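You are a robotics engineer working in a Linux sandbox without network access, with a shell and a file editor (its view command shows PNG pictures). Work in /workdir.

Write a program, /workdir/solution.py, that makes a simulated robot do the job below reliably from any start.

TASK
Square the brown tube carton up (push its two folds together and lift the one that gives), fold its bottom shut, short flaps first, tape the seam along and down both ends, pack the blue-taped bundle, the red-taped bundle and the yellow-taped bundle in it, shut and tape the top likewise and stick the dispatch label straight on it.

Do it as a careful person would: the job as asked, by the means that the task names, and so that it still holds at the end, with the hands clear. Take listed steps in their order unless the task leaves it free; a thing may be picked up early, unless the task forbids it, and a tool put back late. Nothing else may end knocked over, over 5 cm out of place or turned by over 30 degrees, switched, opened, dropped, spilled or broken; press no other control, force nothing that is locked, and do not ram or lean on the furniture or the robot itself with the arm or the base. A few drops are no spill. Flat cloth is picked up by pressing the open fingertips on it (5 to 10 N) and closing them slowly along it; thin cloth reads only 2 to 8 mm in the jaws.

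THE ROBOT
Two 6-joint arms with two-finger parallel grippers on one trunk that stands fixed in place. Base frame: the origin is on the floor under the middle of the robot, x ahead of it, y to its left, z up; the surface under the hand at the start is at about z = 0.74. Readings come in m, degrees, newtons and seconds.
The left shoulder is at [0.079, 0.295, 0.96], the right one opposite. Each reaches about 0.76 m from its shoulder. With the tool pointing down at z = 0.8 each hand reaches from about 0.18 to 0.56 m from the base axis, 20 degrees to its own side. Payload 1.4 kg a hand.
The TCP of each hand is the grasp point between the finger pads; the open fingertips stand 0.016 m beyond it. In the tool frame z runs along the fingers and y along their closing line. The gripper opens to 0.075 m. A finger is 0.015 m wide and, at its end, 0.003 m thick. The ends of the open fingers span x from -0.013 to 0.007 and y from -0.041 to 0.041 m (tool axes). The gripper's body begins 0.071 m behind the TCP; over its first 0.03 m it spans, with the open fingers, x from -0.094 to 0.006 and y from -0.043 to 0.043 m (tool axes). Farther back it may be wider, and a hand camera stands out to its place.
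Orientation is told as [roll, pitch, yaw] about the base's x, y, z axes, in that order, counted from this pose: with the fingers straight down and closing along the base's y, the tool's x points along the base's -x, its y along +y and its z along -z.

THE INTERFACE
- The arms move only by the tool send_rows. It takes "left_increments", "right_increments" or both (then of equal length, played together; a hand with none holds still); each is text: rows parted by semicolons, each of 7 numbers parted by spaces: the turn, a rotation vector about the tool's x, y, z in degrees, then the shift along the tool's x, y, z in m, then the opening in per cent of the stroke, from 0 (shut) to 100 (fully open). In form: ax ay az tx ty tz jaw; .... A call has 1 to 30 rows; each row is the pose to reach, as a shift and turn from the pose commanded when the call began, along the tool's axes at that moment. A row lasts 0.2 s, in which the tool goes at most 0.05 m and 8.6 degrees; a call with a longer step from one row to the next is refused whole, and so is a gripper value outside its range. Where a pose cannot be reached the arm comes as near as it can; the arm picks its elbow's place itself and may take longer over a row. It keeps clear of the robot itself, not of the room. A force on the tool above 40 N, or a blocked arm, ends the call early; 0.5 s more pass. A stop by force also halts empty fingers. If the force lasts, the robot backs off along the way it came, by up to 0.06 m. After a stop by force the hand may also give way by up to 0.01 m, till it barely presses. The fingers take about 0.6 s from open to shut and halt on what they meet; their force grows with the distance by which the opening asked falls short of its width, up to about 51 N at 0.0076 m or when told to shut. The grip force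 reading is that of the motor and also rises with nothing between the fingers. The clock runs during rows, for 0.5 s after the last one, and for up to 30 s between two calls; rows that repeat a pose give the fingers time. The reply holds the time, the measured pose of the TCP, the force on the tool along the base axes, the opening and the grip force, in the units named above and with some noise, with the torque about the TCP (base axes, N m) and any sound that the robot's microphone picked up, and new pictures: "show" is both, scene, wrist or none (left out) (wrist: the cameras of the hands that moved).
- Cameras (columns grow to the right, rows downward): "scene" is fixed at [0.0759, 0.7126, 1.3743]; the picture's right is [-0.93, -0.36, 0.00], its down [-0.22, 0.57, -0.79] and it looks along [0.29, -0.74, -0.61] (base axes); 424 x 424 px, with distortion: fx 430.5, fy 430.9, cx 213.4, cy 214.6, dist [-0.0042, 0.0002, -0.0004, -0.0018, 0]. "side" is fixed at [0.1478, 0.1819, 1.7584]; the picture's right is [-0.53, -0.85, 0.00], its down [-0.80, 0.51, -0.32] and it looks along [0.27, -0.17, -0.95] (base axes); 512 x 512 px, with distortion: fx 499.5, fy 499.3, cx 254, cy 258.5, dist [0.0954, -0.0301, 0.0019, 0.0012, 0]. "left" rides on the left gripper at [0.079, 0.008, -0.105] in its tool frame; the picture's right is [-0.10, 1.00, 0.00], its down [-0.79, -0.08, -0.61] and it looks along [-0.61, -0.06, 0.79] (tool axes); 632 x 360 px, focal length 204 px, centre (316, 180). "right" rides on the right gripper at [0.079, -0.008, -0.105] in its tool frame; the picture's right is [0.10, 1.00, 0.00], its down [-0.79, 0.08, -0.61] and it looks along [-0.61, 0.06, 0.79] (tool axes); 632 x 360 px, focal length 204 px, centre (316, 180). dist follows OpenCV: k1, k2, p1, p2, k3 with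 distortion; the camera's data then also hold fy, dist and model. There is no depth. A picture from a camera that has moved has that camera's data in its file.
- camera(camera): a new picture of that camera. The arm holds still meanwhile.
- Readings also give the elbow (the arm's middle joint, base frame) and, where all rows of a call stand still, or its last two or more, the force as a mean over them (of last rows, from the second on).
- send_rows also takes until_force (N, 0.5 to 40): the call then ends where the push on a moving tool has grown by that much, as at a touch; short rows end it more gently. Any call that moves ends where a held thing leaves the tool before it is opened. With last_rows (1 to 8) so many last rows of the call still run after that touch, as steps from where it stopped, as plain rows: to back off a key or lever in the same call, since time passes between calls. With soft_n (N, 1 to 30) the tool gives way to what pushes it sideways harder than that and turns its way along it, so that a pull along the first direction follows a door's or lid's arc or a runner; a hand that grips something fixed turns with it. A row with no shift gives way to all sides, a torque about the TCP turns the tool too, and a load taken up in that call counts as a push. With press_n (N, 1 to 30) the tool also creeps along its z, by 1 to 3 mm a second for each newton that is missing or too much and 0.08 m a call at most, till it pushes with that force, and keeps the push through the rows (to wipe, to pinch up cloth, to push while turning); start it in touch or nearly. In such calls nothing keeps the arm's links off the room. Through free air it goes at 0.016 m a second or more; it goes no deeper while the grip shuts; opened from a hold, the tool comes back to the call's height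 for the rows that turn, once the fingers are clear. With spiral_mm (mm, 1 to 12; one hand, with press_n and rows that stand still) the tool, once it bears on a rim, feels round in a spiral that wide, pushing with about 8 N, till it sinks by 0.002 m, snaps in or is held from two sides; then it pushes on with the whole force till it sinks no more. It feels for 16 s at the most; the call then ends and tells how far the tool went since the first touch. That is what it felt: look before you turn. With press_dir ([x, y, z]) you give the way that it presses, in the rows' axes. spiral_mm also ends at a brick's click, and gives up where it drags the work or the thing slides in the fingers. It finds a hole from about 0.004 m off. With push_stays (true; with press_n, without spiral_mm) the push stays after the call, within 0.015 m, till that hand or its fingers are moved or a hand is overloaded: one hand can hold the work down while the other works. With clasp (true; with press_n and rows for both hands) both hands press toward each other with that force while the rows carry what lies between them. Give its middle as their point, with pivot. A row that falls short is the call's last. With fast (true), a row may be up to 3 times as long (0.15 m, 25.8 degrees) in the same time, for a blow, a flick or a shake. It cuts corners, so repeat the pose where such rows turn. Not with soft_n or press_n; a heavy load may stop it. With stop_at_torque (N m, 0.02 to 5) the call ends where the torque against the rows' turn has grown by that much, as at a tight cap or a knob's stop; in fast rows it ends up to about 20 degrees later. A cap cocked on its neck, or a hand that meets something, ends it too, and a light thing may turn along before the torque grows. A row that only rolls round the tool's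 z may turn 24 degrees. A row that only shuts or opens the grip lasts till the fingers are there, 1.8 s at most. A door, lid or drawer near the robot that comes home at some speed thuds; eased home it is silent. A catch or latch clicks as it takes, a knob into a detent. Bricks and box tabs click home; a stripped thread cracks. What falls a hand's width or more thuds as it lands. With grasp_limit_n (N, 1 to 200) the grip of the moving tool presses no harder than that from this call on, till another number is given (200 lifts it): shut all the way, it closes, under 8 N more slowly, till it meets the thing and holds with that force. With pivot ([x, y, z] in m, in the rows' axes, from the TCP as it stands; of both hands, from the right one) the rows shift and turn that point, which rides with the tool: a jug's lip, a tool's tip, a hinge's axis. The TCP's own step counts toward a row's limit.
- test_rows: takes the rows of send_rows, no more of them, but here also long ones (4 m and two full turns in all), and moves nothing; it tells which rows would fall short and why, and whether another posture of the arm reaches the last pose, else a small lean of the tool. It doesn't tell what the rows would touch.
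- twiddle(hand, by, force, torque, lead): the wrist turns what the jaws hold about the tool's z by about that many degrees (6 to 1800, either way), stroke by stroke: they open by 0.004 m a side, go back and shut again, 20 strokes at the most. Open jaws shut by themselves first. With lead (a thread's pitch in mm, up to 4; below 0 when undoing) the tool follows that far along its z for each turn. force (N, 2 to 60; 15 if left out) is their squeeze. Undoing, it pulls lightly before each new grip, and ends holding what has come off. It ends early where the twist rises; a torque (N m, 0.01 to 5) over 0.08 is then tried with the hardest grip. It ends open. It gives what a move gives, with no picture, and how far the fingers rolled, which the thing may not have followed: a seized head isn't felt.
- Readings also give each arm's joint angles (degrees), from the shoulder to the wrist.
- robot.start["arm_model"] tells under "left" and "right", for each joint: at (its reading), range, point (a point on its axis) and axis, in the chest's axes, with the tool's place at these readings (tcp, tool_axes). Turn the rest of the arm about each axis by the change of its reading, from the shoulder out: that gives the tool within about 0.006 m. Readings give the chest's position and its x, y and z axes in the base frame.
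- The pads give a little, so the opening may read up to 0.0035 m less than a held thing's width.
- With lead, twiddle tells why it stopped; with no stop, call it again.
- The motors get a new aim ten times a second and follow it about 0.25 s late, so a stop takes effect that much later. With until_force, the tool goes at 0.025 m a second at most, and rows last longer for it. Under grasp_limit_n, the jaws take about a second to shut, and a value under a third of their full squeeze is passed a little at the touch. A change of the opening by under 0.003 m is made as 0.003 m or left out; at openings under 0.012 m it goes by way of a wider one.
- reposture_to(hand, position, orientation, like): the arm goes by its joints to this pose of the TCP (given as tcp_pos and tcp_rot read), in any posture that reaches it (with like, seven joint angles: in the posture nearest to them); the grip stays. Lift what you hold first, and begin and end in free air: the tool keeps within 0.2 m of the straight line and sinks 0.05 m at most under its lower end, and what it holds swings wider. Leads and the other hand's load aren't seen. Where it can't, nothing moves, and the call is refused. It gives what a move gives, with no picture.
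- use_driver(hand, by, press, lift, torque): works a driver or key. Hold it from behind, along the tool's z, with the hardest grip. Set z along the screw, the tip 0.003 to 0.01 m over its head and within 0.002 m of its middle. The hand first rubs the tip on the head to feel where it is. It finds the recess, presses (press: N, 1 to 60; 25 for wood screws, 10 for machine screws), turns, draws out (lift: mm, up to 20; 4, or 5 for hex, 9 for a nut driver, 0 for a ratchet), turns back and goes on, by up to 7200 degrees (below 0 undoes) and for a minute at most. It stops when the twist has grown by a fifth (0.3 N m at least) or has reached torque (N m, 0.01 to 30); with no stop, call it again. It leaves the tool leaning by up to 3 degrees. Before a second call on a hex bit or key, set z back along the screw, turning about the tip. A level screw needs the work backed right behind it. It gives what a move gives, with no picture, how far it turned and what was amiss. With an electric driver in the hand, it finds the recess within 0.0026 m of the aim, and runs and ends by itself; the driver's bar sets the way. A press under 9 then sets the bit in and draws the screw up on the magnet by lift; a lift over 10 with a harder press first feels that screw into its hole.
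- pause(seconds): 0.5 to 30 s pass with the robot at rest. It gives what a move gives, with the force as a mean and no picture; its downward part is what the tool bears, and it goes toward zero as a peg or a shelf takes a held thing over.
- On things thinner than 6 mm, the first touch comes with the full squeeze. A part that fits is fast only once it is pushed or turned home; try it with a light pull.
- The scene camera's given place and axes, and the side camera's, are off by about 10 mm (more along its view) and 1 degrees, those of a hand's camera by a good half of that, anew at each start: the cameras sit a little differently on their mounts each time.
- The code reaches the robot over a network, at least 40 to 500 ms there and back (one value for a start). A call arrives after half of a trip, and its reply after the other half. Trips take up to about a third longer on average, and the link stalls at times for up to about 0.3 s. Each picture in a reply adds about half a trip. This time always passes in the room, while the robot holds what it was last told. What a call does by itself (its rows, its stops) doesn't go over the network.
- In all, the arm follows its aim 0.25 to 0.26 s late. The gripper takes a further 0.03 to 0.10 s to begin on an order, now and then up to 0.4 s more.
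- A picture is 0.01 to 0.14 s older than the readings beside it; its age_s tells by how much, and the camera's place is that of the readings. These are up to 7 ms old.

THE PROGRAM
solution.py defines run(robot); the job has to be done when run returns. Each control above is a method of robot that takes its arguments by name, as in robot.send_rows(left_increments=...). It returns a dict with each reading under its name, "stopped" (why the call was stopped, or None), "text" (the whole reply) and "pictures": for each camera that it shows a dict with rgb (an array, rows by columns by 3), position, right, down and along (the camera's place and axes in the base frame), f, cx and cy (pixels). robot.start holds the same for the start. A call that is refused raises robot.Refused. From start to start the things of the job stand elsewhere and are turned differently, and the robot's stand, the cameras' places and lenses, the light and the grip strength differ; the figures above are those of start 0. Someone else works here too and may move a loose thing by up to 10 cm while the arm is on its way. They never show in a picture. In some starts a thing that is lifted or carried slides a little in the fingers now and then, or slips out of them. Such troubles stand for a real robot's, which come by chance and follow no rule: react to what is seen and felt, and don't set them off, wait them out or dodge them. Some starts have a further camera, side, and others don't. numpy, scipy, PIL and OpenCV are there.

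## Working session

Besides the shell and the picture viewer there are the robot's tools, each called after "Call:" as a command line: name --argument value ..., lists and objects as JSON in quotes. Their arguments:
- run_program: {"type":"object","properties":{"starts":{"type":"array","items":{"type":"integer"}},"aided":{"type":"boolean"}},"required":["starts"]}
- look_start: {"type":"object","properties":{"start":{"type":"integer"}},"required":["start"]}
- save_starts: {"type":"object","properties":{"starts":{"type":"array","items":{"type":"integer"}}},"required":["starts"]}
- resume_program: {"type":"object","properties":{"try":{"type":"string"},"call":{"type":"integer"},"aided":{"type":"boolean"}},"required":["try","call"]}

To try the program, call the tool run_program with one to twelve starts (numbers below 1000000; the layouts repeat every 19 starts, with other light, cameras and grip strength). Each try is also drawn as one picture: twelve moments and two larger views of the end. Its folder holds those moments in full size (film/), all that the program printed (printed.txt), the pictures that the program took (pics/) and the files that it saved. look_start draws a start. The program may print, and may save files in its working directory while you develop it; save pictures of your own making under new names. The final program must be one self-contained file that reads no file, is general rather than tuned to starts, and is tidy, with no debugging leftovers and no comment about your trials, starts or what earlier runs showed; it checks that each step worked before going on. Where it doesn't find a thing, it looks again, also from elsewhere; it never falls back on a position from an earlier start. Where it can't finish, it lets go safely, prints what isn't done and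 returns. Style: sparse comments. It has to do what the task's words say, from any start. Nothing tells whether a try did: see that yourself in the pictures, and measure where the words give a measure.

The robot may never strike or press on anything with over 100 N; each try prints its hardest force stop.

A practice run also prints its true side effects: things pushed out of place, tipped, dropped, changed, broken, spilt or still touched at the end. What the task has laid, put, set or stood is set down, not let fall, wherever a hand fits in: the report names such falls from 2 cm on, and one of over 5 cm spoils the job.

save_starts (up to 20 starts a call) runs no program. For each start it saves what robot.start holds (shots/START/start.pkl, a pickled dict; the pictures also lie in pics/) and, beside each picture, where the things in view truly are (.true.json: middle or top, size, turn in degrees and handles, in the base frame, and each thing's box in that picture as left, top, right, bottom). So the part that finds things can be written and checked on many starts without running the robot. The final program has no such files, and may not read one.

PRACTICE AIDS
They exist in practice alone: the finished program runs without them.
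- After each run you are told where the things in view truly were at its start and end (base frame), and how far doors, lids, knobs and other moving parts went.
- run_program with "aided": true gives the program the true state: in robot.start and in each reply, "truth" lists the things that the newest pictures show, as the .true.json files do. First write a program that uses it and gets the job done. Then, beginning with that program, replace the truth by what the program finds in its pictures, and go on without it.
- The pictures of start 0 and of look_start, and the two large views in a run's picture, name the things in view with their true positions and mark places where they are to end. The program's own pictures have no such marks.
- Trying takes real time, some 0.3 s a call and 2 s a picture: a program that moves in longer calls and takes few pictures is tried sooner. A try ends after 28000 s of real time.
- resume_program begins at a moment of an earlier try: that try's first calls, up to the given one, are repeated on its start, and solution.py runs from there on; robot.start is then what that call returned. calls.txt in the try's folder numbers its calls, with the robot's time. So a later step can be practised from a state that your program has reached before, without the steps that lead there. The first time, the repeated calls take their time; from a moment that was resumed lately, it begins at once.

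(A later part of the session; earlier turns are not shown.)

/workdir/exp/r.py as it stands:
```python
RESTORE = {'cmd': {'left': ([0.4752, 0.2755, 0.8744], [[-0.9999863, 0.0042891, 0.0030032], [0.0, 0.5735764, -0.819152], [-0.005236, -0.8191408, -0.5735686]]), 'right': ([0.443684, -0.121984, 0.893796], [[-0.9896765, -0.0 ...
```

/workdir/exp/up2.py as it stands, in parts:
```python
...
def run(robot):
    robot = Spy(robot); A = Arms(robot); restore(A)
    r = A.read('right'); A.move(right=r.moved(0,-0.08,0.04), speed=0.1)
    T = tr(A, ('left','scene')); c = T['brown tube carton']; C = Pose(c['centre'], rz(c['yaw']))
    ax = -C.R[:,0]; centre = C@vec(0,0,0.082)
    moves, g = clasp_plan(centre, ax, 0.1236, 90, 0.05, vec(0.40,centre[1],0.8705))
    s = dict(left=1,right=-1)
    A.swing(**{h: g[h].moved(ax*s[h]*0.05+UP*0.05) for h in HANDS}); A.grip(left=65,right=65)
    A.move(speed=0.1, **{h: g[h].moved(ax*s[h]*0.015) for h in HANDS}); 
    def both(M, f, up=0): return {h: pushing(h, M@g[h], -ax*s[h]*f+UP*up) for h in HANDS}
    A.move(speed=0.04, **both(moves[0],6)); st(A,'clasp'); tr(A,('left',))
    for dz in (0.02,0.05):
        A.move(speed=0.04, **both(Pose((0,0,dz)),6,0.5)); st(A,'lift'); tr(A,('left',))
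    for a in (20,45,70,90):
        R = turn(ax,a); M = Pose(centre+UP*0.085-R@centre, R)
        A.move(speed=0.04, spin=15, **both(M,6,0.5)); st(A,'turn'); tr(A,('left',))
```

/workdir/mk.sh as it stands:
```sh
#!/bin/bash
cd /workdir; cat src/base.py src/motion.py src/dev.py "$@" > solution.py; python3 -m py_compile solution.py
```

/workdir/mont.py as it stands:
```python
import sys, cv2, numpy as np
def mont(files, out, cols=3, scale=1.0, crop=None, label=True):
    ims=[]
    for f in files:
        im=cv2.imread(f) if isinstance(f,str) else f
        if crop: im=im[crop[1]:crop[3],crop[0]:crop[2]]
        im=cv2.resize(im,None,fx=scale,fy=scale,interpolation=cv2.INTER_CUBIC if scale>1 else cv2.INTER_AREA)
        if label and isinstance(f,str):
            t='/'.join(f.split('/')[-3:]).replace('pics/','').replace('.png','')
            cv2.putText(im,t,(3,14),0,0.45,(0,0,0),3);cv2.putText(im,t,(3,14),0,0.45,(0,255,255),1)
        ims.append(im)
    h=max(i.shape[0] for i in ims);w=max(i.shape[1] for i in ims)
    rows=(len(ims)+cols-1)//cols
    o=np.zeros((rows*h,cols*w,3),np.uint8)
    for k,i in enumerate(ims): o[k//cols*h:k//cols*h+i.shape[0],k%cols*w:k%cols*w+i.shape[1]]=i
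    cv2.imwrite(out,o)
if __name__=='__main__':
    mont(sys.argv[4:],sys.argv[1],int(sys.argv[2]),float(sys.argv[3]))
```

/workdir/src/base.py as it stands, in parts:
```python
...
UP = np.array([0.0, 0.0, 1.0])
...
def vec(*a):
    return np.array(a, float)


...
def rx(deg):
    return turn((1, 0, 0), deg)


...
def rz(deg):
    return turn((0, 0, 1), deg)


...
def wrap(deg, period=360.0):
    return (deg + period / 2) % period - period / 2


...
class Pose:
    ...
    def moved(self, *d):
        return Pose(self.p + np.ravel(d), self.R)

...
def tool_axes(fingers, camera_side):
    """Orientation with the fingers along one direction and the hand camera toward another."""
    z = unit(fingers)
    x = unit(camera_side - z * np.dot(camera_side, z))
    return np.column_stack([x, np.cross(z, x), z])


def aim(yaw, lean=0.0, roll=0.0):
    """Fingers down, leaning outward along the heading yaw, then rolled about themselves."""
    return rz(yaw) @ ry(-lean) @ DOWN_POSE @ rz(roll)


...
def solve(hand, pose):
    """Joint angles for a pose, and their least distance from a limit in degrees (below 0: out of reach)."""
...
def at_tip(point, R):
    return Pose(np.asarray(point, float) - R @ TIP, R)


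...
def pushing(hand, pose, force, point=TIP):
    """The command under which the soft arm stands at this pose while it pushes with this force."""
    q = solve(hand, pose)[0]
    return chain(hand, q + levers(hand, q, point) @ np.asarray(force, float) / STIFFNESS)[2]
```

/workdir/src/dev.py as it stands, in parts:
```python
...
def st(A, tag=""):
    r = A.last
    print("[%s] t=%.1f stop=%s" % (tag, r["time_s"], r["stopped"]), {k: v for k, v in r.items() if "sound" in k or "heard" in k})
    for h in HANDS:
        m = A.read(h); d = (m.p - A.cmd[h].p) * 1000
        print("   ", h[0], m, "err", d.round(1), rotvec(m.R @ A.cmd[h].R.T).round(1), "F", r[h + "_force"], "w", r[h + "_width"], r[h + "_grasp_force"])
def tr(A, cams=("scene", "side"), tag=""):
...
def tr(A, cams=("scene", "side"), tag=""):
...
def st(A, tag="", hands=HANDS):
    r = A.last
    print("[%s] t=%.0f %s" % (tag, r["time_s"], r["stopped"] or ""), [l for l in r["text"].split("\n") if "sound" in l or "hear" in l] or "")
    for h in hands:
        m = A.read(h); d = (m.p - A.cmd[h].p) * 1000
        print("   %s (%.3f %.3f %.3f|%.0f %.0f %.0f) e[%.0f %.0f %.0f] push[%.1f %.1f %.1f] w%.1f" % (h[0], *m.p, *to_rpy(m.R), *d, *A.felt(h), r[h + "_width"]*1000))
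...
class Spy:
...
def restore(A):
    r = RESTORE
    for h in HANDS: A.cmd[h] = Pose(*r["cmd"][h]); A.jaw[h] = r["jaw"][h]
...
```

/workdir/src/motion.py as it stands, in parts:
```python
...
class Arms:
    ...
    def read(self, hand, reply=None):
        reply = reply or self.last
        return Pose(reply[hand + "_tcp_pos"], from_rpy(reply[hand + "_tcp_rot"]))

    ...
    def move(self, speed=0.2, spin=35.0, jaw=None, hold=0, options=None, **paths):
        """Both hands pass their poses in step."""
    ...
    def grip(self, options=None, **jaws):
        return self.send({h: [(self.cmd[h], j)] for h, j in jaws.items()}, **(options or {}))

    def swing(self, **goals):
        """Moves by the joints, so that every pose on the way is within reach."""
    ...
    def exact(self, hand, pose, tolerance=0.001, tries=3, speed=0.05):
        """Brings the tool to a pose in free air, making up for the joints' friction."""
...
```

Call:
resume_program --try "036_start5" --call 81 --aided true

```text
start 5: the program ran to its end; ended at 158 s after 20 calls; force stops 0; side effects: tube carton back is still touched; picture: runs/039_start5/film.png
truly, at the start (base frame, m): brown tube carton middle [0.46, -0.09, 0.742], turned -90.0 degrees; blue-taped bundle middle [0.435, 0.068, 0.758], turned 86.0 degrees; brown tube carton inside top [0.415, -0.09, 0.823], turned -90.0 degrees; red-taped bundle middle [0.426, 0.141, 0.758], turned -94.0 degrees; yellow-taped bundle middle [0.574, 0.281, 0.758], turned -51.0 degrees; dispatch label middle [0.685, -0.3, 0.815], turned -90.0 degrees; brown tube carton front bottom flap middle [0.369, -0.09, 0.742], turned to 0.0 degrees (shut 90.0, open 0.0); brown tube carton left bottom flap middle [0.373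, -0.05, 0.748], turned to 0.0 degrees (shut 90.0, open 0.0); brown tube carton back bottom flap middle [0.369, -0.25, 0.751], turned to 0.0 degrees (shut 90.0, open 0.0); brown tube carton left wall middle [0.46, -0.05, 0.748], turned to 2.0 degrees (shut 90.0, open 0.0); brown tube carton back wall middle [0.46, -0.25, 0.751], turned to 178.0 degrees (shut 90.0, open 0.0); brown tube carton front top flap middle [0.551, -0.09, 0.742], turned to 0.0 degrees (shut 90.0, open 0.0); brown tube carton left top flap middle [0.547, -0.05, 0.748], turned to 0.0 degrees (shut 90.0, open 0.0); brown tube carton back top flap middle [0.551, -0.25, 0.751], turned to 0.0 degrees (shut 90.0, open 0.0); leaflet middle [0.0, 0.799, 0.873], turned 0.0 degrees
truly, at the end (base frame, m): brown tube carton middle [0.431, 0.004, 0.742], turned -103.0 degrees; blue-taped bundle middle [0.37, 0.31, 0.758], turned 90.0 degrees; brown tube carton inside top [0.388, 0.015, 0.823], turned -103.0 degrees; red-taped bundle middle [0.368, 0.38, 0.758], turned -90.0 degrees; yellow-taped bundle middle [0.58, 0.308, 0.758], turned -66.0 degrees; dispatch label middle [0.685, -0.3, 0.815], turned -90.0 degrees; brown tube carton left wall middle [0.458, 0.115, 0.824], turned to 84.4 degrees (shut 90.0, open 0.0); brown tube carton back wall middle [0.428, -0.011, 0.905], turned to 95.6 degrees (shut 90.0, open 0.0); brown tube carton back top flap middle [0.516, -0.032, 0.905], turned to 0.0 degrees (shut 90.0, open 0.0); brown tube carton left bottom flap middle [0.373, 0.135, 0.823], turned to 0.9 degrees (shut 90.0, open 0.0); brown tube carton right wall middle [0.401, -0.122, 0.823], turned to 84.4 degrees (shut 90.0, open 0.0); brown tube carton right top flap middle [0.486, -0.142, 0.823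], turned to 0.0 degrees (shut 90.0, open 0.0); brown tube carton left top flap middle [0.543, 0.095, 0.823], turned to 0.1 degrees (shut 90.0, open 0.0); brown tube carton back bottom flap middle [0.339, 0.011, 0.905], turned to -0.6 degrees (shut 90.0, open 0.0); brown tube carton right bottom flap middle [0.316, -0.1, 0.823], turned to 1.2 degrees (shut 90.0, open 0.0); brown tube carton front bottom flap middle [0.342, 0.026, 0.742], turned to 0.1 degrees (shut 90.0, open 0.0)
truly, parts that move: brown tube carton front bottom flap turns from 90 (shut) to 0 (open) degrees: 0 at the start, 0 to 0.2 on the way, 0.1 at the end; brown tube carton left bottom flap turns from 90 (shut) to 0 (open) degrees: 0 at the start, 0 to 0.9 on the way, 0.9 at the end; brown tube carton back bottom flap turns from 90 (shut) to 0 (open) degrees: 0 at the start, -0.8 to 0 on the way, -0.6 at the end; brown tube carton left wall turns from 90 (shut) to 0 (open) degrees: 2 at the start, 2 to 109.6 on the way, 84.4 at the end; brown tube carton back wall turns from 90 (shut) to 0 (open) degrees: 178 at the start, 70.4 to 178 on the way, 95.6 at the end; brown tube carton front top flap turns from 90 (shut) to 0 (open) degrees: 0 at the start, 0 to 1.3 on the way, 1.3 at the end; brown tube carton left top flap turns from 90 (shut) to 0 (open) degrees: 0 at the start, 0 to 0.1 on the way, 0.1 at the end; brown tube carton back top flap turns from 90 (shut) to 0 (open) degrees: 0 at the start, 0 to 0 on the way, 0 at the end
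   T  ([0.439, 0.016, 0.742], -100.0, 0) [0.395, 0.023, 0.823] kb=-1 kt=-0 kw=99 ft=1 lb=1 lt=0 lw=81 rb=1 rt=0 rw=81
left (np.float64(10.28828663850129), 30, 10, 1, (0.4533 0.1520 0.8257 | -85.0 8.6 20.4))
right (np.float64(2.0103003462306646), 30, 50, 1, (0.4091 -0.1173 0.8315 | 59.2 41.6 -51.9))
[clasp] t=143  
   l (0.455 0.156 0.827|-85 9 20) e[13 16 2] push[0.4 -8.3 2.1] w48.8
   r (0.407 -0.118 0.832|59 41 -52) e[4 -12 -6] push[1.4 7.1 -0.6] w49.2
   T  ([0.439, 0.014, 0.742], -101.0, 0) [0.395, 0.023, 0.823] kb=-1 kt=-0 kw=90 fb=0 lb=1 lt=0 lw=90 rb=1 rt=0 rw=90
[lift] t=144  
   l (0.455 0.156 0.844|-85 8 21) e[13 17 -3] push[-0.5 -8.0 1.7] w48.8
   r (0.410 -0.118 0.852|60 41 -52) e[6 -11 -8] push[0.8 6.1 0.0] w49.2
   T  ([0.439, 0.014, 0.75], -101.0, 4) [0.395, 0.018, 0.832] kb=-1 kt=-0 kw=86 fb=0 lb=1 lt=0 lw=94 rb=1 rt=0 rw=94
[lift] t=146  
   l (0.454 0.153 0.874|-85 9 21) e[12 14 -3] push[-0.8 -6.6 1.3] w48.8
   r (0.410 -0.117 0.884|60 41 -51) e[6 -10 -6] push[0.5 5.5 -0.4] w49.2
   T  ([0.439, 0.013, 0.765], -101.0, 11) [0.392, 0.006, 0.845] kb=-1 kt=-0 kw=78 fb=0 lb=1 lt=0 lw=102 rb=1 rt=0 rw=102
[turn] t=149  
   l (0.447 0.147 0.913|-75 27 22) e[3 8 -5] push[-0.1 -4.0 -0.1] w48.8
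   r (0.407 -0.110 0.922|39 55 -65) e[-1 -3 -6] push[-0.6 1.1 -0.1] w49.2
   T  ([0.433, 0.006, 0.778], -104.0, 18) [0.384, -0.008, 0.856] kb=-1 kt=-0 kw=70 fb=0 lb=1 lt=0 lw=110 rb=1 rt=0 rw=110
[turn] t=152  
   l (0.448 0.139 0.925|-58 47 31) e[-1 1 2] push[-0.8 -0.4 -0.6] w48.8
   r (0.412 -0.106 0.929|-8 62 -105) e[-1 2 0] push[-0.8 -1.7 0.7] w49.2
   T  ([0.431, 0.004, 0.742], -103.0, 0) [0.388, 0.015, 0.823] kb=-1 kt=0 kw=97 fb=0 lb=1 lt=0 lw=83 rb=1 rt=0 rw=83
[turn] t=155  
   l (0.456 0.138 0.928|-20 61 61) e[1 2 3] push[0.6 -1.4 -0.7] w48.8
   r (0.423 -0.108 0.940|-51 55 -141) e[3 1 14] push[-1.8 -1.1 -1.8] w49.2
   T  ([0.431, 0.004, 0.742], -103.0, 0) [0.388, 0.015, 0.823] kb=-1 kt=0 kw=96 fb=0 lb=1 lt=0 lw=84 rb=1 rt=0 rw=84
[turn] t=157  
   l (0.461 0.136 0.928|20 61 97) e[1 1 2] push[-0.9 0.1 0.3] w48.8
   r (0.434 -0.110 0.945|-71 40 -157) e[10 -0 23] push[-0.6 0.6 -3.9] w48.8
   T  ([0.431, 0.004, 0.742], -103.0, 0) [0.388, 0.015, 0.823] kb=-1 kt=0 kw=96 fb=0 lb=1 lt=0 lw=84 rb=1 rt=0 rw=84
```

```bash
cd /workdir; python3 - <<'E'
s=open('exp/up2.py').read()
i=s.index("    for dz in")
s2=s[:i]+'''    def rep(tag): st(A,tag,['right']); tr(A,('right',))
    rep('clasp')
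    A.move(speed=0.04, **both(Pose((-0.03,0.005,0)),6)); rep('back')
    A.move(speed=0.04, right=both(Pose((-0.03,0.005,0.025)),6)['right']); rep('right up')
    A.move(speed=0.04, **both(Pose((-0.03,0.005,0)),14)); rep('14')
    A.move(speed=0.04, right=both(Pose((-0.03,0.005,0.025)),14)['right']); rep('right up')
    A.move(speed=0.04, **both(Pose((-0.03,0.005,0)),0)); A.grip(left=0,right=0)
    A.move(speed=0.04, **both(Pose((-0.03,0.005,0)),6)); 
    A.move(speed=0.04, **both(Pose((-0.03,0.005,0.03)),6)); rep('shut up')
'''
open('exp/up3.py','w').write(s2)
E
./mk.sh exp/r.py exp/up3.py
```

```text
(no output)
```

Call:
resume_program --try "036_start5" --call 81 --aided true

```text
start 5: the program ran to its end; ended at 157 s after 22 calls; force stops 0; side effects: tube carton right is still touched; tube carton left is still touched; picture: runs/040_start5/film.png
truly, at the start (base frame, m): brown tube carton middle [0.46, -0.09, 0.742], turned -90.0 degrees; blue-taped bundle middle [0.435, 0.068, 0.758], turned 86.0 degrees; brown tube carton inside top [0.415, -0.09, 0.823], turned -90.0 degrees; red-taped bundle middle [0.426, 0.141, 0.758], turned -94.0 degrees; yellow-taped bundle middle [0.574, 0.281, 0.758], turned -51.0 degrees; dispatch label middle [0.685, -0.3, 0.815], turned -90.0 degrees; brown tube carton front bottom flap middle [0.369, -0.09, 0.742], turned to 0.0 degrees (shut 90.0, open 0.0); brown tube carton left bottom flap middle [0.373, -0.05, 0.748], turned to 0.0 degrees (shut 90.0, open 0.0); brown tube carton back bottom flap middle [0.369, -0.25, 0.751], turned to 0.0 degrees (shut 90.0, open 0.0); brown tube carton left wall middle [0.46, -0.05, 0.748], turned to 2.0 degrees (shut 90.0, open 0.0); brown tube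 carton back wall middle [0.46, -0.25, 0.751], turned to 178.0 degrees (shut 90.0, open 0.0); brown tube carton front top flap middle [0.551, -0.09, 0.742], turned to 0.0 degrees (shut 90.0, open 0.0); brown tube carton left top flap middle [0.547, -0.05, 0.748], turned to 0.0 degrees (shut 90.0, open 0.0); brown tube carton back top flap middle [0.551, -0.25, 0.751], turned to 0.0 degrees (shut 90.0, open 0.0); leaflet middle [0.0, 0.799, 0.873], turned 0.0 degrees
truly, at the end (base frame, m): brown tube carton middle [0.408, -0.006, 0.755], turned -99.0 degrees; blue-taped bundle middle [0.37, 0.31, 0.758], turned 90.0 degrees; brown tube carton inside top [0.363, -0.008, 0.837], turned -99.0 degrees; red-taped bundle middle [0.368, 0.38, 0.758], turned -90.0 degrees; yellow-taped bundle middle [0.58, 0.308, 0.758], turned -66.0 degrees; dispatch label middle [0.685, -0.3, 0.815], turned -90.0 degrees; brown tube carton left wall middle [0.429, 0.132, 0.848], turned to 109.8 degrees (shut 90.0, open 0.0); brown tube carton right wall middle [0.393, -0.108, 0.822], turned to 109.8 degrees (shut 90.0, open 0.0); brown tube carton left bottom flap middle [0.343, 0.144, 0.849], turned to 0.9 degrees (shut 90.0, open 0.0); brown tube carton right bottom flap middle [0.306, -0.094, 0.822], turned to 1.2 degrees (shut 90.0, open 0.0); brown tube carton left top flap middle [0.516, 0.118, 0.848], turned to 0.1 degrees (shut 90.0, open 0.0); brown tube carton right top flap middle [0.479, -0.121, 0.822], turned to 0.0 degrees (shut 90.0, open 0.0); brown tube carton back wall middle [0.414, 0.03, 0.915], turned to 70.2 degrees (shut 90.0, open 0.0); brown tube carton back bottom flap middle [0.323, 0.044, 0.915], turned to -0.8 degrees (shut 90.0, open 0.0); brown tube carton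 back top flap middle [0.504, 0.016, 0.915], turned to -0.0 degrees (shut 90.0, open 0.0); brown tube carton front bottom flap middle [0.318, 0.008, 0.756], turned to 0.2 degrees (shut 90.0, open 0.0)
truly, parts that move: brown tube carton front bottom flap turns from 90 (shut) to 0 (open) degrees: 0 at the start, 0 to 0.2 on the way, 0.2 at the end; brown tube carton left bottom flap turns from 90 (shut) to 0 (open) degrees: 0 at the start, 0 to 0.9 on the way, 0.9 at the end; brown tube carton back bottom flap turns from 90 (shut) to 0 (open) degrees: 0 at the start, -0.8 to 0 on the way, -0.8 at the end; brown tube carton left wall turns from 90 (shut) to 0 (open) degrees: 2 at the start, 2 to 109.8 on the way, 109.8 at the end; brown tube carton back wall turns from 90 (shut) to 0 (open) degrees: 178 at the start, 70.2 to 178 on the way, 70.2 at the end; brown tube carton front top flap turns from 90 (shut) to 0 (open) degrees: 0 at the start, 0 to 1.3 on the way, 1.3 at the end; brown tube carton left top flap turns from 90 (shut) to 0 (open) degrees: 0 at the start, 0 to 0.1 on the way, 0.1 at the end; brown tube carton back top flap turns from 90 (shut) to 0 (open) degrees: 0 at the start, 0 to 0 on the way, -0 at the end
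   T  ([0.44, 0.015, 0.742], -99.0, 0) [0.396, 0.023, 0.823] kb=-1 kt=-0 kw=99 ft=1 lb=1 lt=0 lw=81 rb=1 rt=0 rw=81
left (np.float64(12.598896245364813), 30, 10, 1, (0.4519 0.1513 0.8257 | -85.0 8.6 21.4))
right (np.float64(4.750269906832472), 30, 50, 1, (0.4125 -0.1188 0.8315 | 59.2 41.6 -50.9))
[clasp] t=142  
   l (0.453 0.155 0.827|-85 8 21) e[13 16 2] push[0.2 -8.3 1.3] w48.8
   r (0.410 -0.119 0.832|59 42 -51) e[4 -11 -6] push[1.5 7.0 -0.3] w49.2
   T  ([0.441, 0.013, 0.742], -100.0, 0) [0.398, 0.021, 0.824] kb=-1 kt=-0 kw=90 fb=0 lb=1 lt=0 lw=90 rb=1 rt=0 rw=90
[clasp] t=142  
   r (0.410 -0.119 0.832|59 42 -51) e[4 -11 -6] push[1.5 7.0 -0.3] w49.2
   T  ([0.441, 0.013, 0.742], -100.0, 0) [0.398, 0.021, 0.824] kb=-1 kt=-0 kw=90 fb=0 lb=1 lt=0 lw=90 rb=1 rt=0 rw=90
[back] t=144  
   r (0.383 -0.116 0.828|58 42 -52) e[5 -11 -9] push[1.9 7.2 0.3] w49.2
   T  ([0.417, 0.017, 0.742], -100.0, 0) [0.373, 0.024, 0.823] kb=-1 kt=-0 kw=90 fb=0 lb=1 lt=0 lw=90 rb=1 rt=0 rw=90
[right up] t=146  
   r (0.383 -0.116 0.854|59 42 -51) e[6 -11 -9] push[1.5 7.3 -0.4] w49.2
   T  ([0.416, 0.016, 0.742], -100.0, 0) [0.372, 0.024, 0.823] kb=-1 kt=-0 kw=90 fb=0 lb=1 lt=0 lw=90 rb=1 rt=0 rw=90
[14] t=148  
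   r (0.379 -0.115 0.832|59 42 -51) e[9 -22 -13] push[3.7 16.0 -0.4] w49.2
   T  ([0.414, 0.016, 0.742], -100.0, 0) [0.37, 0.024, 0.824] kb=-1 kt=-0 kw=90 fb=0 lb=1 lt=0 lw=90 rb=1 rt=0 rw=90
[right up] t=150  
   r (0.381 -0.114 0.857|59 42 -50) e[12 -22 -14] push[3.0 15.1 -0.5] w49.2
   T  ([0.412, 0.015, 0.742], -101.0, 0) [0.369, 0.024, 0.824] kb=-1 kt=-0 kw=89 fb=0 lb=1 lt=0 lw=91 rb=1 rt=0 rw=91
[shut up] t=156  
   r (0.382 -0.111 0.865|61 41 -49) e[5 -6 -3] push[-0.2 3.6 -0.7] w0.0
   T  ([0.408, -0.006, 0.755], -99.0, 7) [0.363, -0.008, 0.837] kb=-1 kt=-0 kw=70 fb=0 lb=1 lt=0 lw=110 rb=1 rt=0 rw=110
```

```bash
cd /workdir; python3 mont.py v/a.png 3 0.85 runs/040_start5/pics/*right.png
```

```text
(no output)
```

View /workdir/v/a.png

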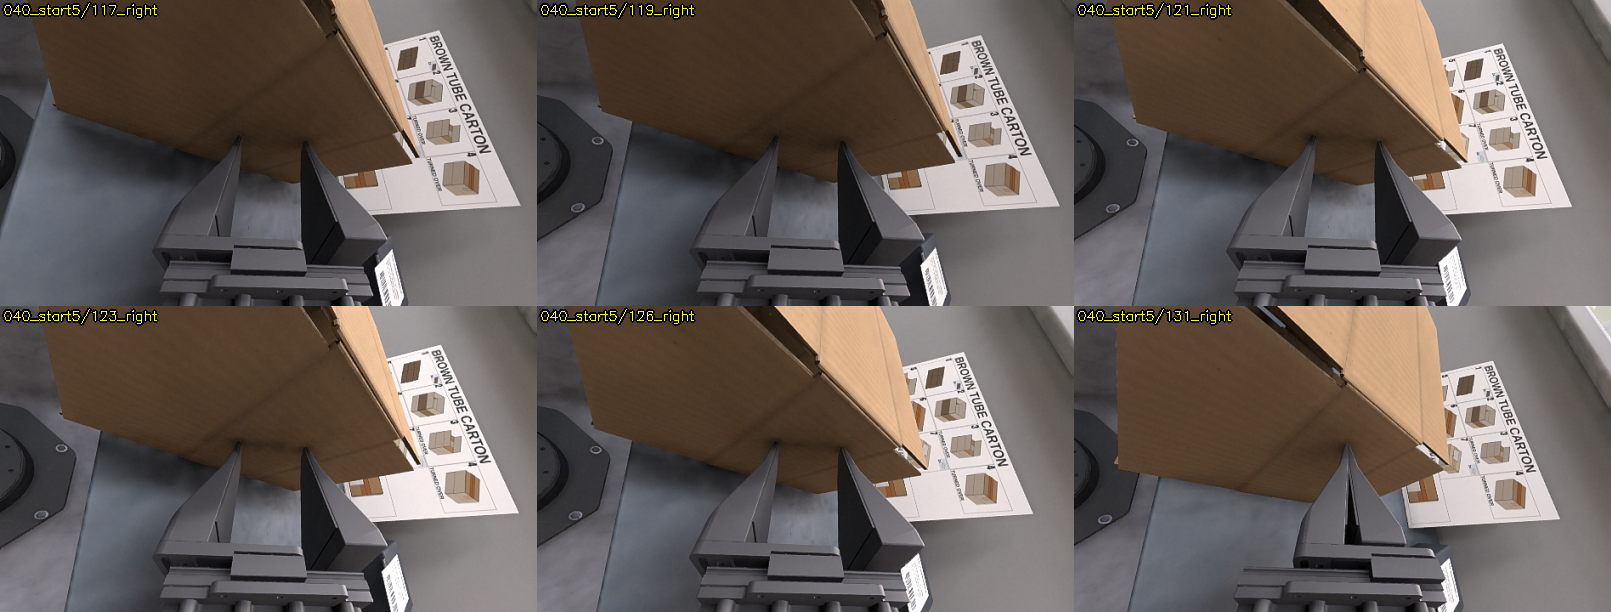

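```bash
cd /workdir
cat > exp/up4.py <<'E'

CORN = np.array([(a*0.124,b*0.131,c*0.084) for a in (1,-1) for b in (1,-1) for c in (1,-1)])
def run(robot):
    robot = Spy(robot); A = Arms(robot); restore(A)
    r = A.read('right'); A.move(right=r.moved(0,-0.08,0.04), speed=0.1)
    T = tr(A, ('left','scene')); c = T['brown tube carton']; C = Pose(c['centre'], rz(c['yaw']))
    g = at_tip(C@vec(0.10,0,0.165), aim(30,20)); A.swing(right=g.moved(0,0,0.02))
    A.move(right=pushing('right',g,(0,0,-3)), speed=0.04); st(A,'top',['right']); tr(A,('right',))
    A.move(right=pushing('right',g.moved(-0.02,0.02,0),(0,0,-3)), speed=0.04); st(A,'drag',['right']); tr(A,('right',))
    A.move(right=g.moved(-0.02,0.02,0.04), speed=0.06); T=tr(A,('right','scene'))
    c = T['brown tube carton']; th = T['brown tube carton left wall']['now']
    K = Pose(c['centre'], rz(c['yaw'])) @ Pose((0.16*math.cos(math.radians(th)),0,0.0018+0.16*math.sin(math.radians(th))-0.08))
    E = Pose((0.40,-0.02,0.8705), rz(165)@rx(-90))
    path = []
    for t in np.linspace(0,1,11):
        R = rz(c['yaw'] + wrap(165-c['yaw'])*t) @ rx(-90*t)
        p = K.p + t*(E.p-K.p); p[2] = 0.74 - (CORN@R.T)[:,2].min() + (0.02 if 0<t<1 else 0)
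        path.append(Pose(p,R))
    path = [K, K.moved(0,0,0.02)]+path[1:-1]+[E.moved(0,0,0.02),E]
    best=(-99,)
    for head in range(-40,61,10):
      for u in (-0.03,0,0.03,0.06):
        for cam in (1,-1):
            f = vec(-math.sin(math.radians(head)), math.cos(math.radians(head)), 0)
            G = at_tip((u,-0.1305+0.03,0.0818), tool_axes(f, cam*np.cross(f,UP)))
            m = min(solve('right',P@G)[1] for P in path) - 0.2*abs(head)
            if m>best[0]: best=(m,head,u,cam,G)
    print(best); G=best[-1]; print([solve('right',P@G)[0].round() for P in path[::4]])
    pre = K@G@Pose((0,0,-0.05))
    A.swing(right=pre.moved(-0.0,-0.03,0.08)); A.grip(right=50); A.move(right=pre, speed=0.1); A.move(right=K@G, speed=0.05); A.exact('right',K@G); st(A,'at',['right']); tr(A,('right',))
    A.grip(right=0); st(A,'shut',['right']); tr(A,('right',))
    for part in (path[1:4],path[4:8],path[8:]):
        A.move(right=[pushing('right',P@G,(0,0,1)) for P in part], speed=0.08, spin=25); st(A,'turn',['right']); tr(A,('right','scene'))
    A.grip(right=40); A.move(right=E@G@Pose((0,0,-0.06)), speed=0.06); tr(A,('right','scene'))
E
./mk.sh exp/r.py exp/up4.py
```

```text
(no output)
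```

Call:
resume_program --try "036_start5" --call 81 --aided true

```text
start 5: the program ran to its end; ended at 171 s after 34 calls; force stops 0; side effects: none; picture: runs/041_start5/film.png
truly, at the start (base frame, m): brown tube carton middle [0.46, -0.09, 0.742], turned -90.0 degrees; blue-taped bundle middle [0.435, 0.068, 0.758], turned 86.0 degrees; brown tube carton inside top [0.415, -0.09, 0.823], turned -90.0 degrees; red-taped bundle middle [0.426, 0.141, 0.758], turned -94.0 degrees; yellow-taped bundle middle [0.574, 0.281, 0.758], turned -51.0 degrees; dispatch label middle [0.685, -0.3, 0.815], turned -90.0 degrees; brown tube carton front bottom flap middle [0.369, -0.09, 0.742], turned to 0.0 degrees (shut 90.0, open 0.0); brown tube carton left bottom flap middle [0.373, -0.05, 0.748], turned to 0.0 degrees (shut 90.0, open 0.0); brown tube carton back bottom flap middle [0.369, -0.25, 0.751], turned to 0.0 degrees (shut 90.0, open 0.0); brown tube carton left wall middle [0.46, -0.05, 0.748], turned to 2.0 degrees (shut 90.0, open 0.0); brown tube carton back wall middle [0.46, -0.25, 0.751], turned to 178.0 degrees (shut 90.0, open 0.0); brown tube carton front top flap middle [0.551, -0.09, 0.742], turned to 0.0 degrees (shut 90.0, open 0.0); brown tube carton left top flap middle [0.547, -0.05, 0.748], turned to 0.0 degrees (shut 90.0, open 0.0); brown tube carton back top flap middle [0.551, -0.25, 0.751], turned to 0.0 degrees (shut 90.0, open 0.0); leaflet middle [0.0, 0.799, 0.873], turned 0.0 degrees
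truly, at the end (base frame, m): brown tube carton middle [0.449, 0.017, 0.742], turned -102.0 degrees; blue-taped bundle middle [0.37, 0.31, 0.758], turned 90.0 degrees; red-taped bundle middle [0.368, 0.38, 0.758], turned -90.0 degrees; yellow-taped bundle middle [0.58, 0.308, 0.758], turned -66.0 degrees; dispatch label middle [0.685, -0.3, 0.815], turned -90.0 degrees; brown tube carton back bottom flap middle [0.354, 0.011, 0.903], turned to 1.3 degrees (shut 90.0, open 0.0); brown tube carton left wall middle [0.471, 0.124, 0.823], turned to 80.9 degrees (shut 90.0, open 0.0); brown tube carton left bottom flap middle [0.385, 0.141, 0.823], turned to 0.9 degrees (shut 90.0, open 0.0); brown tube carton back wall middle [0.443, -0.007, 0.903], turned to 99.1 degrees (shut 90.0, open 0.0); brown tube carton left top flap middle [0.556, 0.106, 0.823], turned to 0.1 degrees (shut 90.0, open 0.0); brown tube carton right bottom flap middle [0.336, -0.096, 0.822], turned to 1.2 degrees (shut 90.0, open 0.0); brown tube carton right wall middle [0.421, -0.114, 0.822], turned to 80.9 degrees (shut 90.0, open 0.0); brown tube carton back top flap middle [0.533, -0.026, 0.903], turned to -0.0 degrees (shut 90.0, open 0.0); brown tube carton right top flap middle [0.507, -0.132, 0.822], turned to 0.0 degrees (shut 90.0, open 0.0); brown tube carton front bottom flap middle [0.359, 0.036, 0.743], turned to 1.2 degrees (shut 90.0, open 0.0); brown tube carton front top flap middle [0.538, -0.001, 0.743], turned to 1.2 degrees (shut 90.0, open 0.0)
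truly, parts that move: brown tube carton front bottom flap turns from 90 (shut) to 0 (open) degrees: 0 at the start, 0 to 1.6 on the way, 1.2 at the end; brown tube carton left bottom flap turns from 90 (shut) to 0 (open) degrees: 0 at the start, 0 to 0.9 on the way, 0.9 at the end; brown tube carton back bottom flap turns from 90 (shut) to 0 (open) degrees: 0 at the start, -0.8 to 3.9 on the way, 1.3 at the end; brown tube carton left wall turns from 90 (shut) to 0 (open) degrees: 2 at the start, 2 to 91.1 on the way, 80.9 at the end; brown tube carton back wall turns from 90 (shut) to 0 (open) degrees: 178 at the start, 88.9 to 178 on the way, 99.1 at the end; brown tube carton front top flap turns from 90 (shut) to 0 (open) degrees: 0 at the start, 0 to 1.3 on the way, 1.2 at the end; brown tube carton left top flap turns from 90 (shut) to 0 (open) degrees: 0 at the start, 0 to 0.1 on the way, 0.1 at the end; brown tube carton back top flap turns from 90 (shut) to 0 (open) degrees: 0 at the start, 0 to 0 on the way, -0 at the end
kt=-0 kw=94 fb=2 ft=1 lb=1 lt=0 lw=86 rb=1 rt=0 rw=86
   T  ([0.44, 0.016, 0.742], -100.0, 0) None kb=-1 kt=-0 kw=97 fb=1 ft=1 lb=1 lt=0 lw=83 rb=1 rt=0 rw=83
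(np.float64(-14.117915164078909), 30, 0, 1, (0.0097 -0.1134 0.0818 | -90.0 -0.0 -150.0))
[array([ 72.,  43., 144., -96., -52., -90.]), array([ 66.,  23.,  91.,  29., -61., -25.]), array([ 49.,  40.,  39.,  89., -38.,  23.]), array([ 39.,  10.,  94.,  57., -24.,  50.])]
   <14 send_rows> right hand out of reach, approached as far as the arm can: row 3 (row 3: joint 4 at its end (1 is at the shoulder); short by 0.018 m and 1.0 degrees)
   <15 send_rows> right hand out of reach, approached as far as the arm can: row 3 (row 3: joint 4 at its end (1 is at the shoulder); short by 0.01 m and 1.0 degrees)
   <16 send_rows> right hand out of reach, approached as far as the arm can: row 3 (row 3: joint 4 at its end (1 is at the shoulder); short by 0.009 m and 1.0 degrees)
   <17 send_rows> right hand out of reach, approached as far as the arm can: row 2 (row 2: joint 4 at its end (1 is at the shoulder); short by 0.009 m and 1.0 degrees)
   <18 send_rows> right hand out of reach, approached as far as the arm can: row 2 (row 2: joint 4 at its end (1 is at the shoulder); short by 0.009 m and 1.0 degrees)
[at] t=155  
   r (0.309 0.000 0.925|-88 0 110) e[0 0 0] push[0.0 0.0 0.0] w38.0
   T  ([0.448, 0.017, 0.742], -102.0, 0) None kb=4 kt=-0 kw=99 fb=1 ft=1 lb=1 lt=0 lw=81 rb=1 rt=0 rw=81
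[shut] t=157  
   r (0.310 0.001 0.924|-88 -0 110) e[1 0 -1] push[-1.2 -0.4 0.7] w0.0
   T  ([0.449, 0.017, 0.742], -102.0, 0) [0.405, 0.026, 0.823] kb=1 kt=-0 kw=99 fb=1 lb=1 lt=0 lw=81 rb=1 rt=0 rw=81
   <22 send_rows> right hand out of reach, approached as far as the arm can: row 2 (row 2: joint 4 at its end (1 is at the shoulder); short by 0.007 m and 2.0 degrees)
[turn] t=158  
   r (0.317 0.006 0.928|-89 -1 110) e[0 0 0] push[0.0 0.0 0.0] w0.0
   T  ([0.449, 0.017, 0.742], -102.0, 0) None kb=1 kt=-0 kw=99 fb=1 ft=1 lb=1 lt=0 lw=81 rb=1 rt=0 rw=81
[turn] t=163  
   r (0.408 -0.017 1.060|-41 -25 42) e[2 1 1] push[-1.7 -0.4 0.8] w0.0
   T  ([0.449, 0.017, 0.742], -102.0, 0) None kb=1 kt=-0 kw=99 fb=1 ft=1 lb=1 lt=0 lw=81 rb=1 rt=0 rw=81
[turn] t=167  
   r (0.374 -0.096 0.985|1 -31 -15) e[3 0 -2] push[-0.9 -0.2 1.1] w0.0
   T  ([0.449, 0.017, 0.742], -102.0, 0) None kb=1 kt=-0 kw=99 fb=1 ft=1 lb=1 lt=0 lw=81 rb=1 rt=0 rw=81
   T  ([0.449, 0.017, 0.742], -102.0, 0) None kb=1 kt=-0 kw=99 fb=1 ft=1 lb=1 lt=0 lw=81 rb=1 rt=0 rw=81
```

```bash
cd /workdir; ls; head -40 runs/041_start5/printed.txt
```

```text
__pycache__
crop.py
exp
fitk.py
mk.sh
mont.py
pics
plan.py
rs.py
runs
shots
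solution.py
src
start0
t.py
tl.py
v
   T  ([0.439, 0.016, 0.742], -100.0, 0) [0.395, 0.023, 0.823] kb=-1 kt=-0 kw=99 ft=1 lb=1 lt=0 lw=81 rb=1 rt=0 rw=81
[top] t=138  
   r (0.411 -0.088 0.922|0 -19 30) e[2 2 10] push[1.4 0.7 -5.2] w0.0
   T  ([0.439, 0.016, 0.742], -100.0, 0) None kb=-1 kt=-0 kw=99 fb=0 ft=1 lb=1 lt=0 lw=81 rb=1 rt=0 rw=81
[drag] t=140  
   r (0.406 -0.070 0.925|-2 -22 30) e[17 0 13] push[-1.1 1.0 -4.2] w0.0
   T  ([0.439, 0.016, 0.743], -100.0, 2) None kb=-1 kt=-0 kw=94 fb=2 ft=1 lb=1 lt=0 lw=86 rb=1 rt=0 rw=86
   T  ([0.44, 0.016, 0.742], -100.0, 0) None kb=-1 kt=-0 kw=97 fb=1 ft=1 lb=1 lt=0 lw=83 rb=1 rt=0 rw=83
(np.float64(-14.117915164078909), 30, 0, 1, (0.0097 -0.1134 0.0818 | -90.0 -0.0 -150.0))
[array([ 72.,  43., 144., -96., -52., -90.]), array([ 66.,  23.,  91.,  29., -61., -25.]), array([ 49.,  40.,  39.,  89., -38.,  23.]), array([ 39.,  10.,  94.,  57., -24.,  50.])]
   <14 send_rows> right hand out of reach, approached as far as the arm can: row 3 (row 3: joint 4 at its end (1 is at the shoulder); short by 0.018 m and 1.0 degrees)
   <15 send_rows> right hand out of reach, approached as far as the arm can: row 3 (row 3: joint 4 at its end (1 is at the shoulder); short by 0.01 m and 1.0 degrees)
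   <16 send_rows> right hand out of reach, approached as far as the arm can: row 3 (row 3: joint 4 at its end (1 is at the shoulder); short by 0.009 m and 1.0 degrees)
   <17 send_rows> right hand out of reach, approached as far as the arm can: row 2 (row 2: joint 4 at its end (1 is at the shoulder); short by 0.009 m and 1.0 degrees)
   <18 send_rows> right hand out of reach, approached as far as the arm can: row 2 (row 2: joint 4 at its end (1 is at the shoulder); short by 0.009 m and 1.0 degrees)
[at] t=155  
   r (0.309 0.000 0.925|-88 0 110) e[0 0 0] push[0.0 0.0 0.0] w38.0
   T  ([0.448, 0.017, 0.742], -102.0, 0) None kb=4 kt=-0 kw=99 fb=1 ft=1 lb=1 lt=0 lw=81 rb=1 rt=0 rw=81
[shut] t=157  
   r (0.310 0.001 0.924|-88 -0 110) e[1 0 -1] push[-1.2 -0.4 0.7] w0.0
   T  ([0.449, 0.017, 0.742], -102.0, 0) [0.405, 0.026, 0.823] kb=1 kt=-0 kw=99 fb=1 lb=1 lt=0 lw=81 rb=1 rt=0 rw=81
   <22 send_rows> right hand out of reach, approached as far as the arm can: row 2 (row 2: joint 4 at its end (1 is at the shoulder); short by 0.007 m and 2.0 degrees)
[turn] t=158  
   r (0.317 0.006 0.928|-89 -1 110) e[0 0 0] push[0.0 0.0 0.0] w0.0
   T  ([0.449, 0.017, 0.742], -102.0, 0) None kb=1 kt=-0 kw=99 fb=1 ft=1 lb=1 lt=0 lw=81 rb=1 rt=0 rw=81
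[turn] t=163  
   r (0.408 -0.017 1.060|-41 -25 42) e[2 1 1] push[-1.7 -0.4 0.8] w0.0
   T  ([0.449, 0.017, 0.742], -102.0, 0) None kb=1 kt=-0 kw=99 fb=1 ft=1 lb=1 lt=0 lw=81 rb=1 rt=0 rw=81
[turn] t=167  
   r (0.374 -0.096 0.985|1 -31 -15) e[3 0 -2] push[-0.9 -0.2 1.1] w0.0
   T  ([0.449, 0.017, 0.742], -102.0, 0) None kb=1 kt=-0 kw=99 fb=1 ft=1 lb=1 lt=0 lw=81 rb=1 rt=0 rw=81
   T  ([0.449, 0.017, 0.742], -102.0, 0) None kb=1 kt=-0 kw=99 fb=1 ft=1 lb=1 lt=0 lw=81 rb=1 rt=0 rw=81
```

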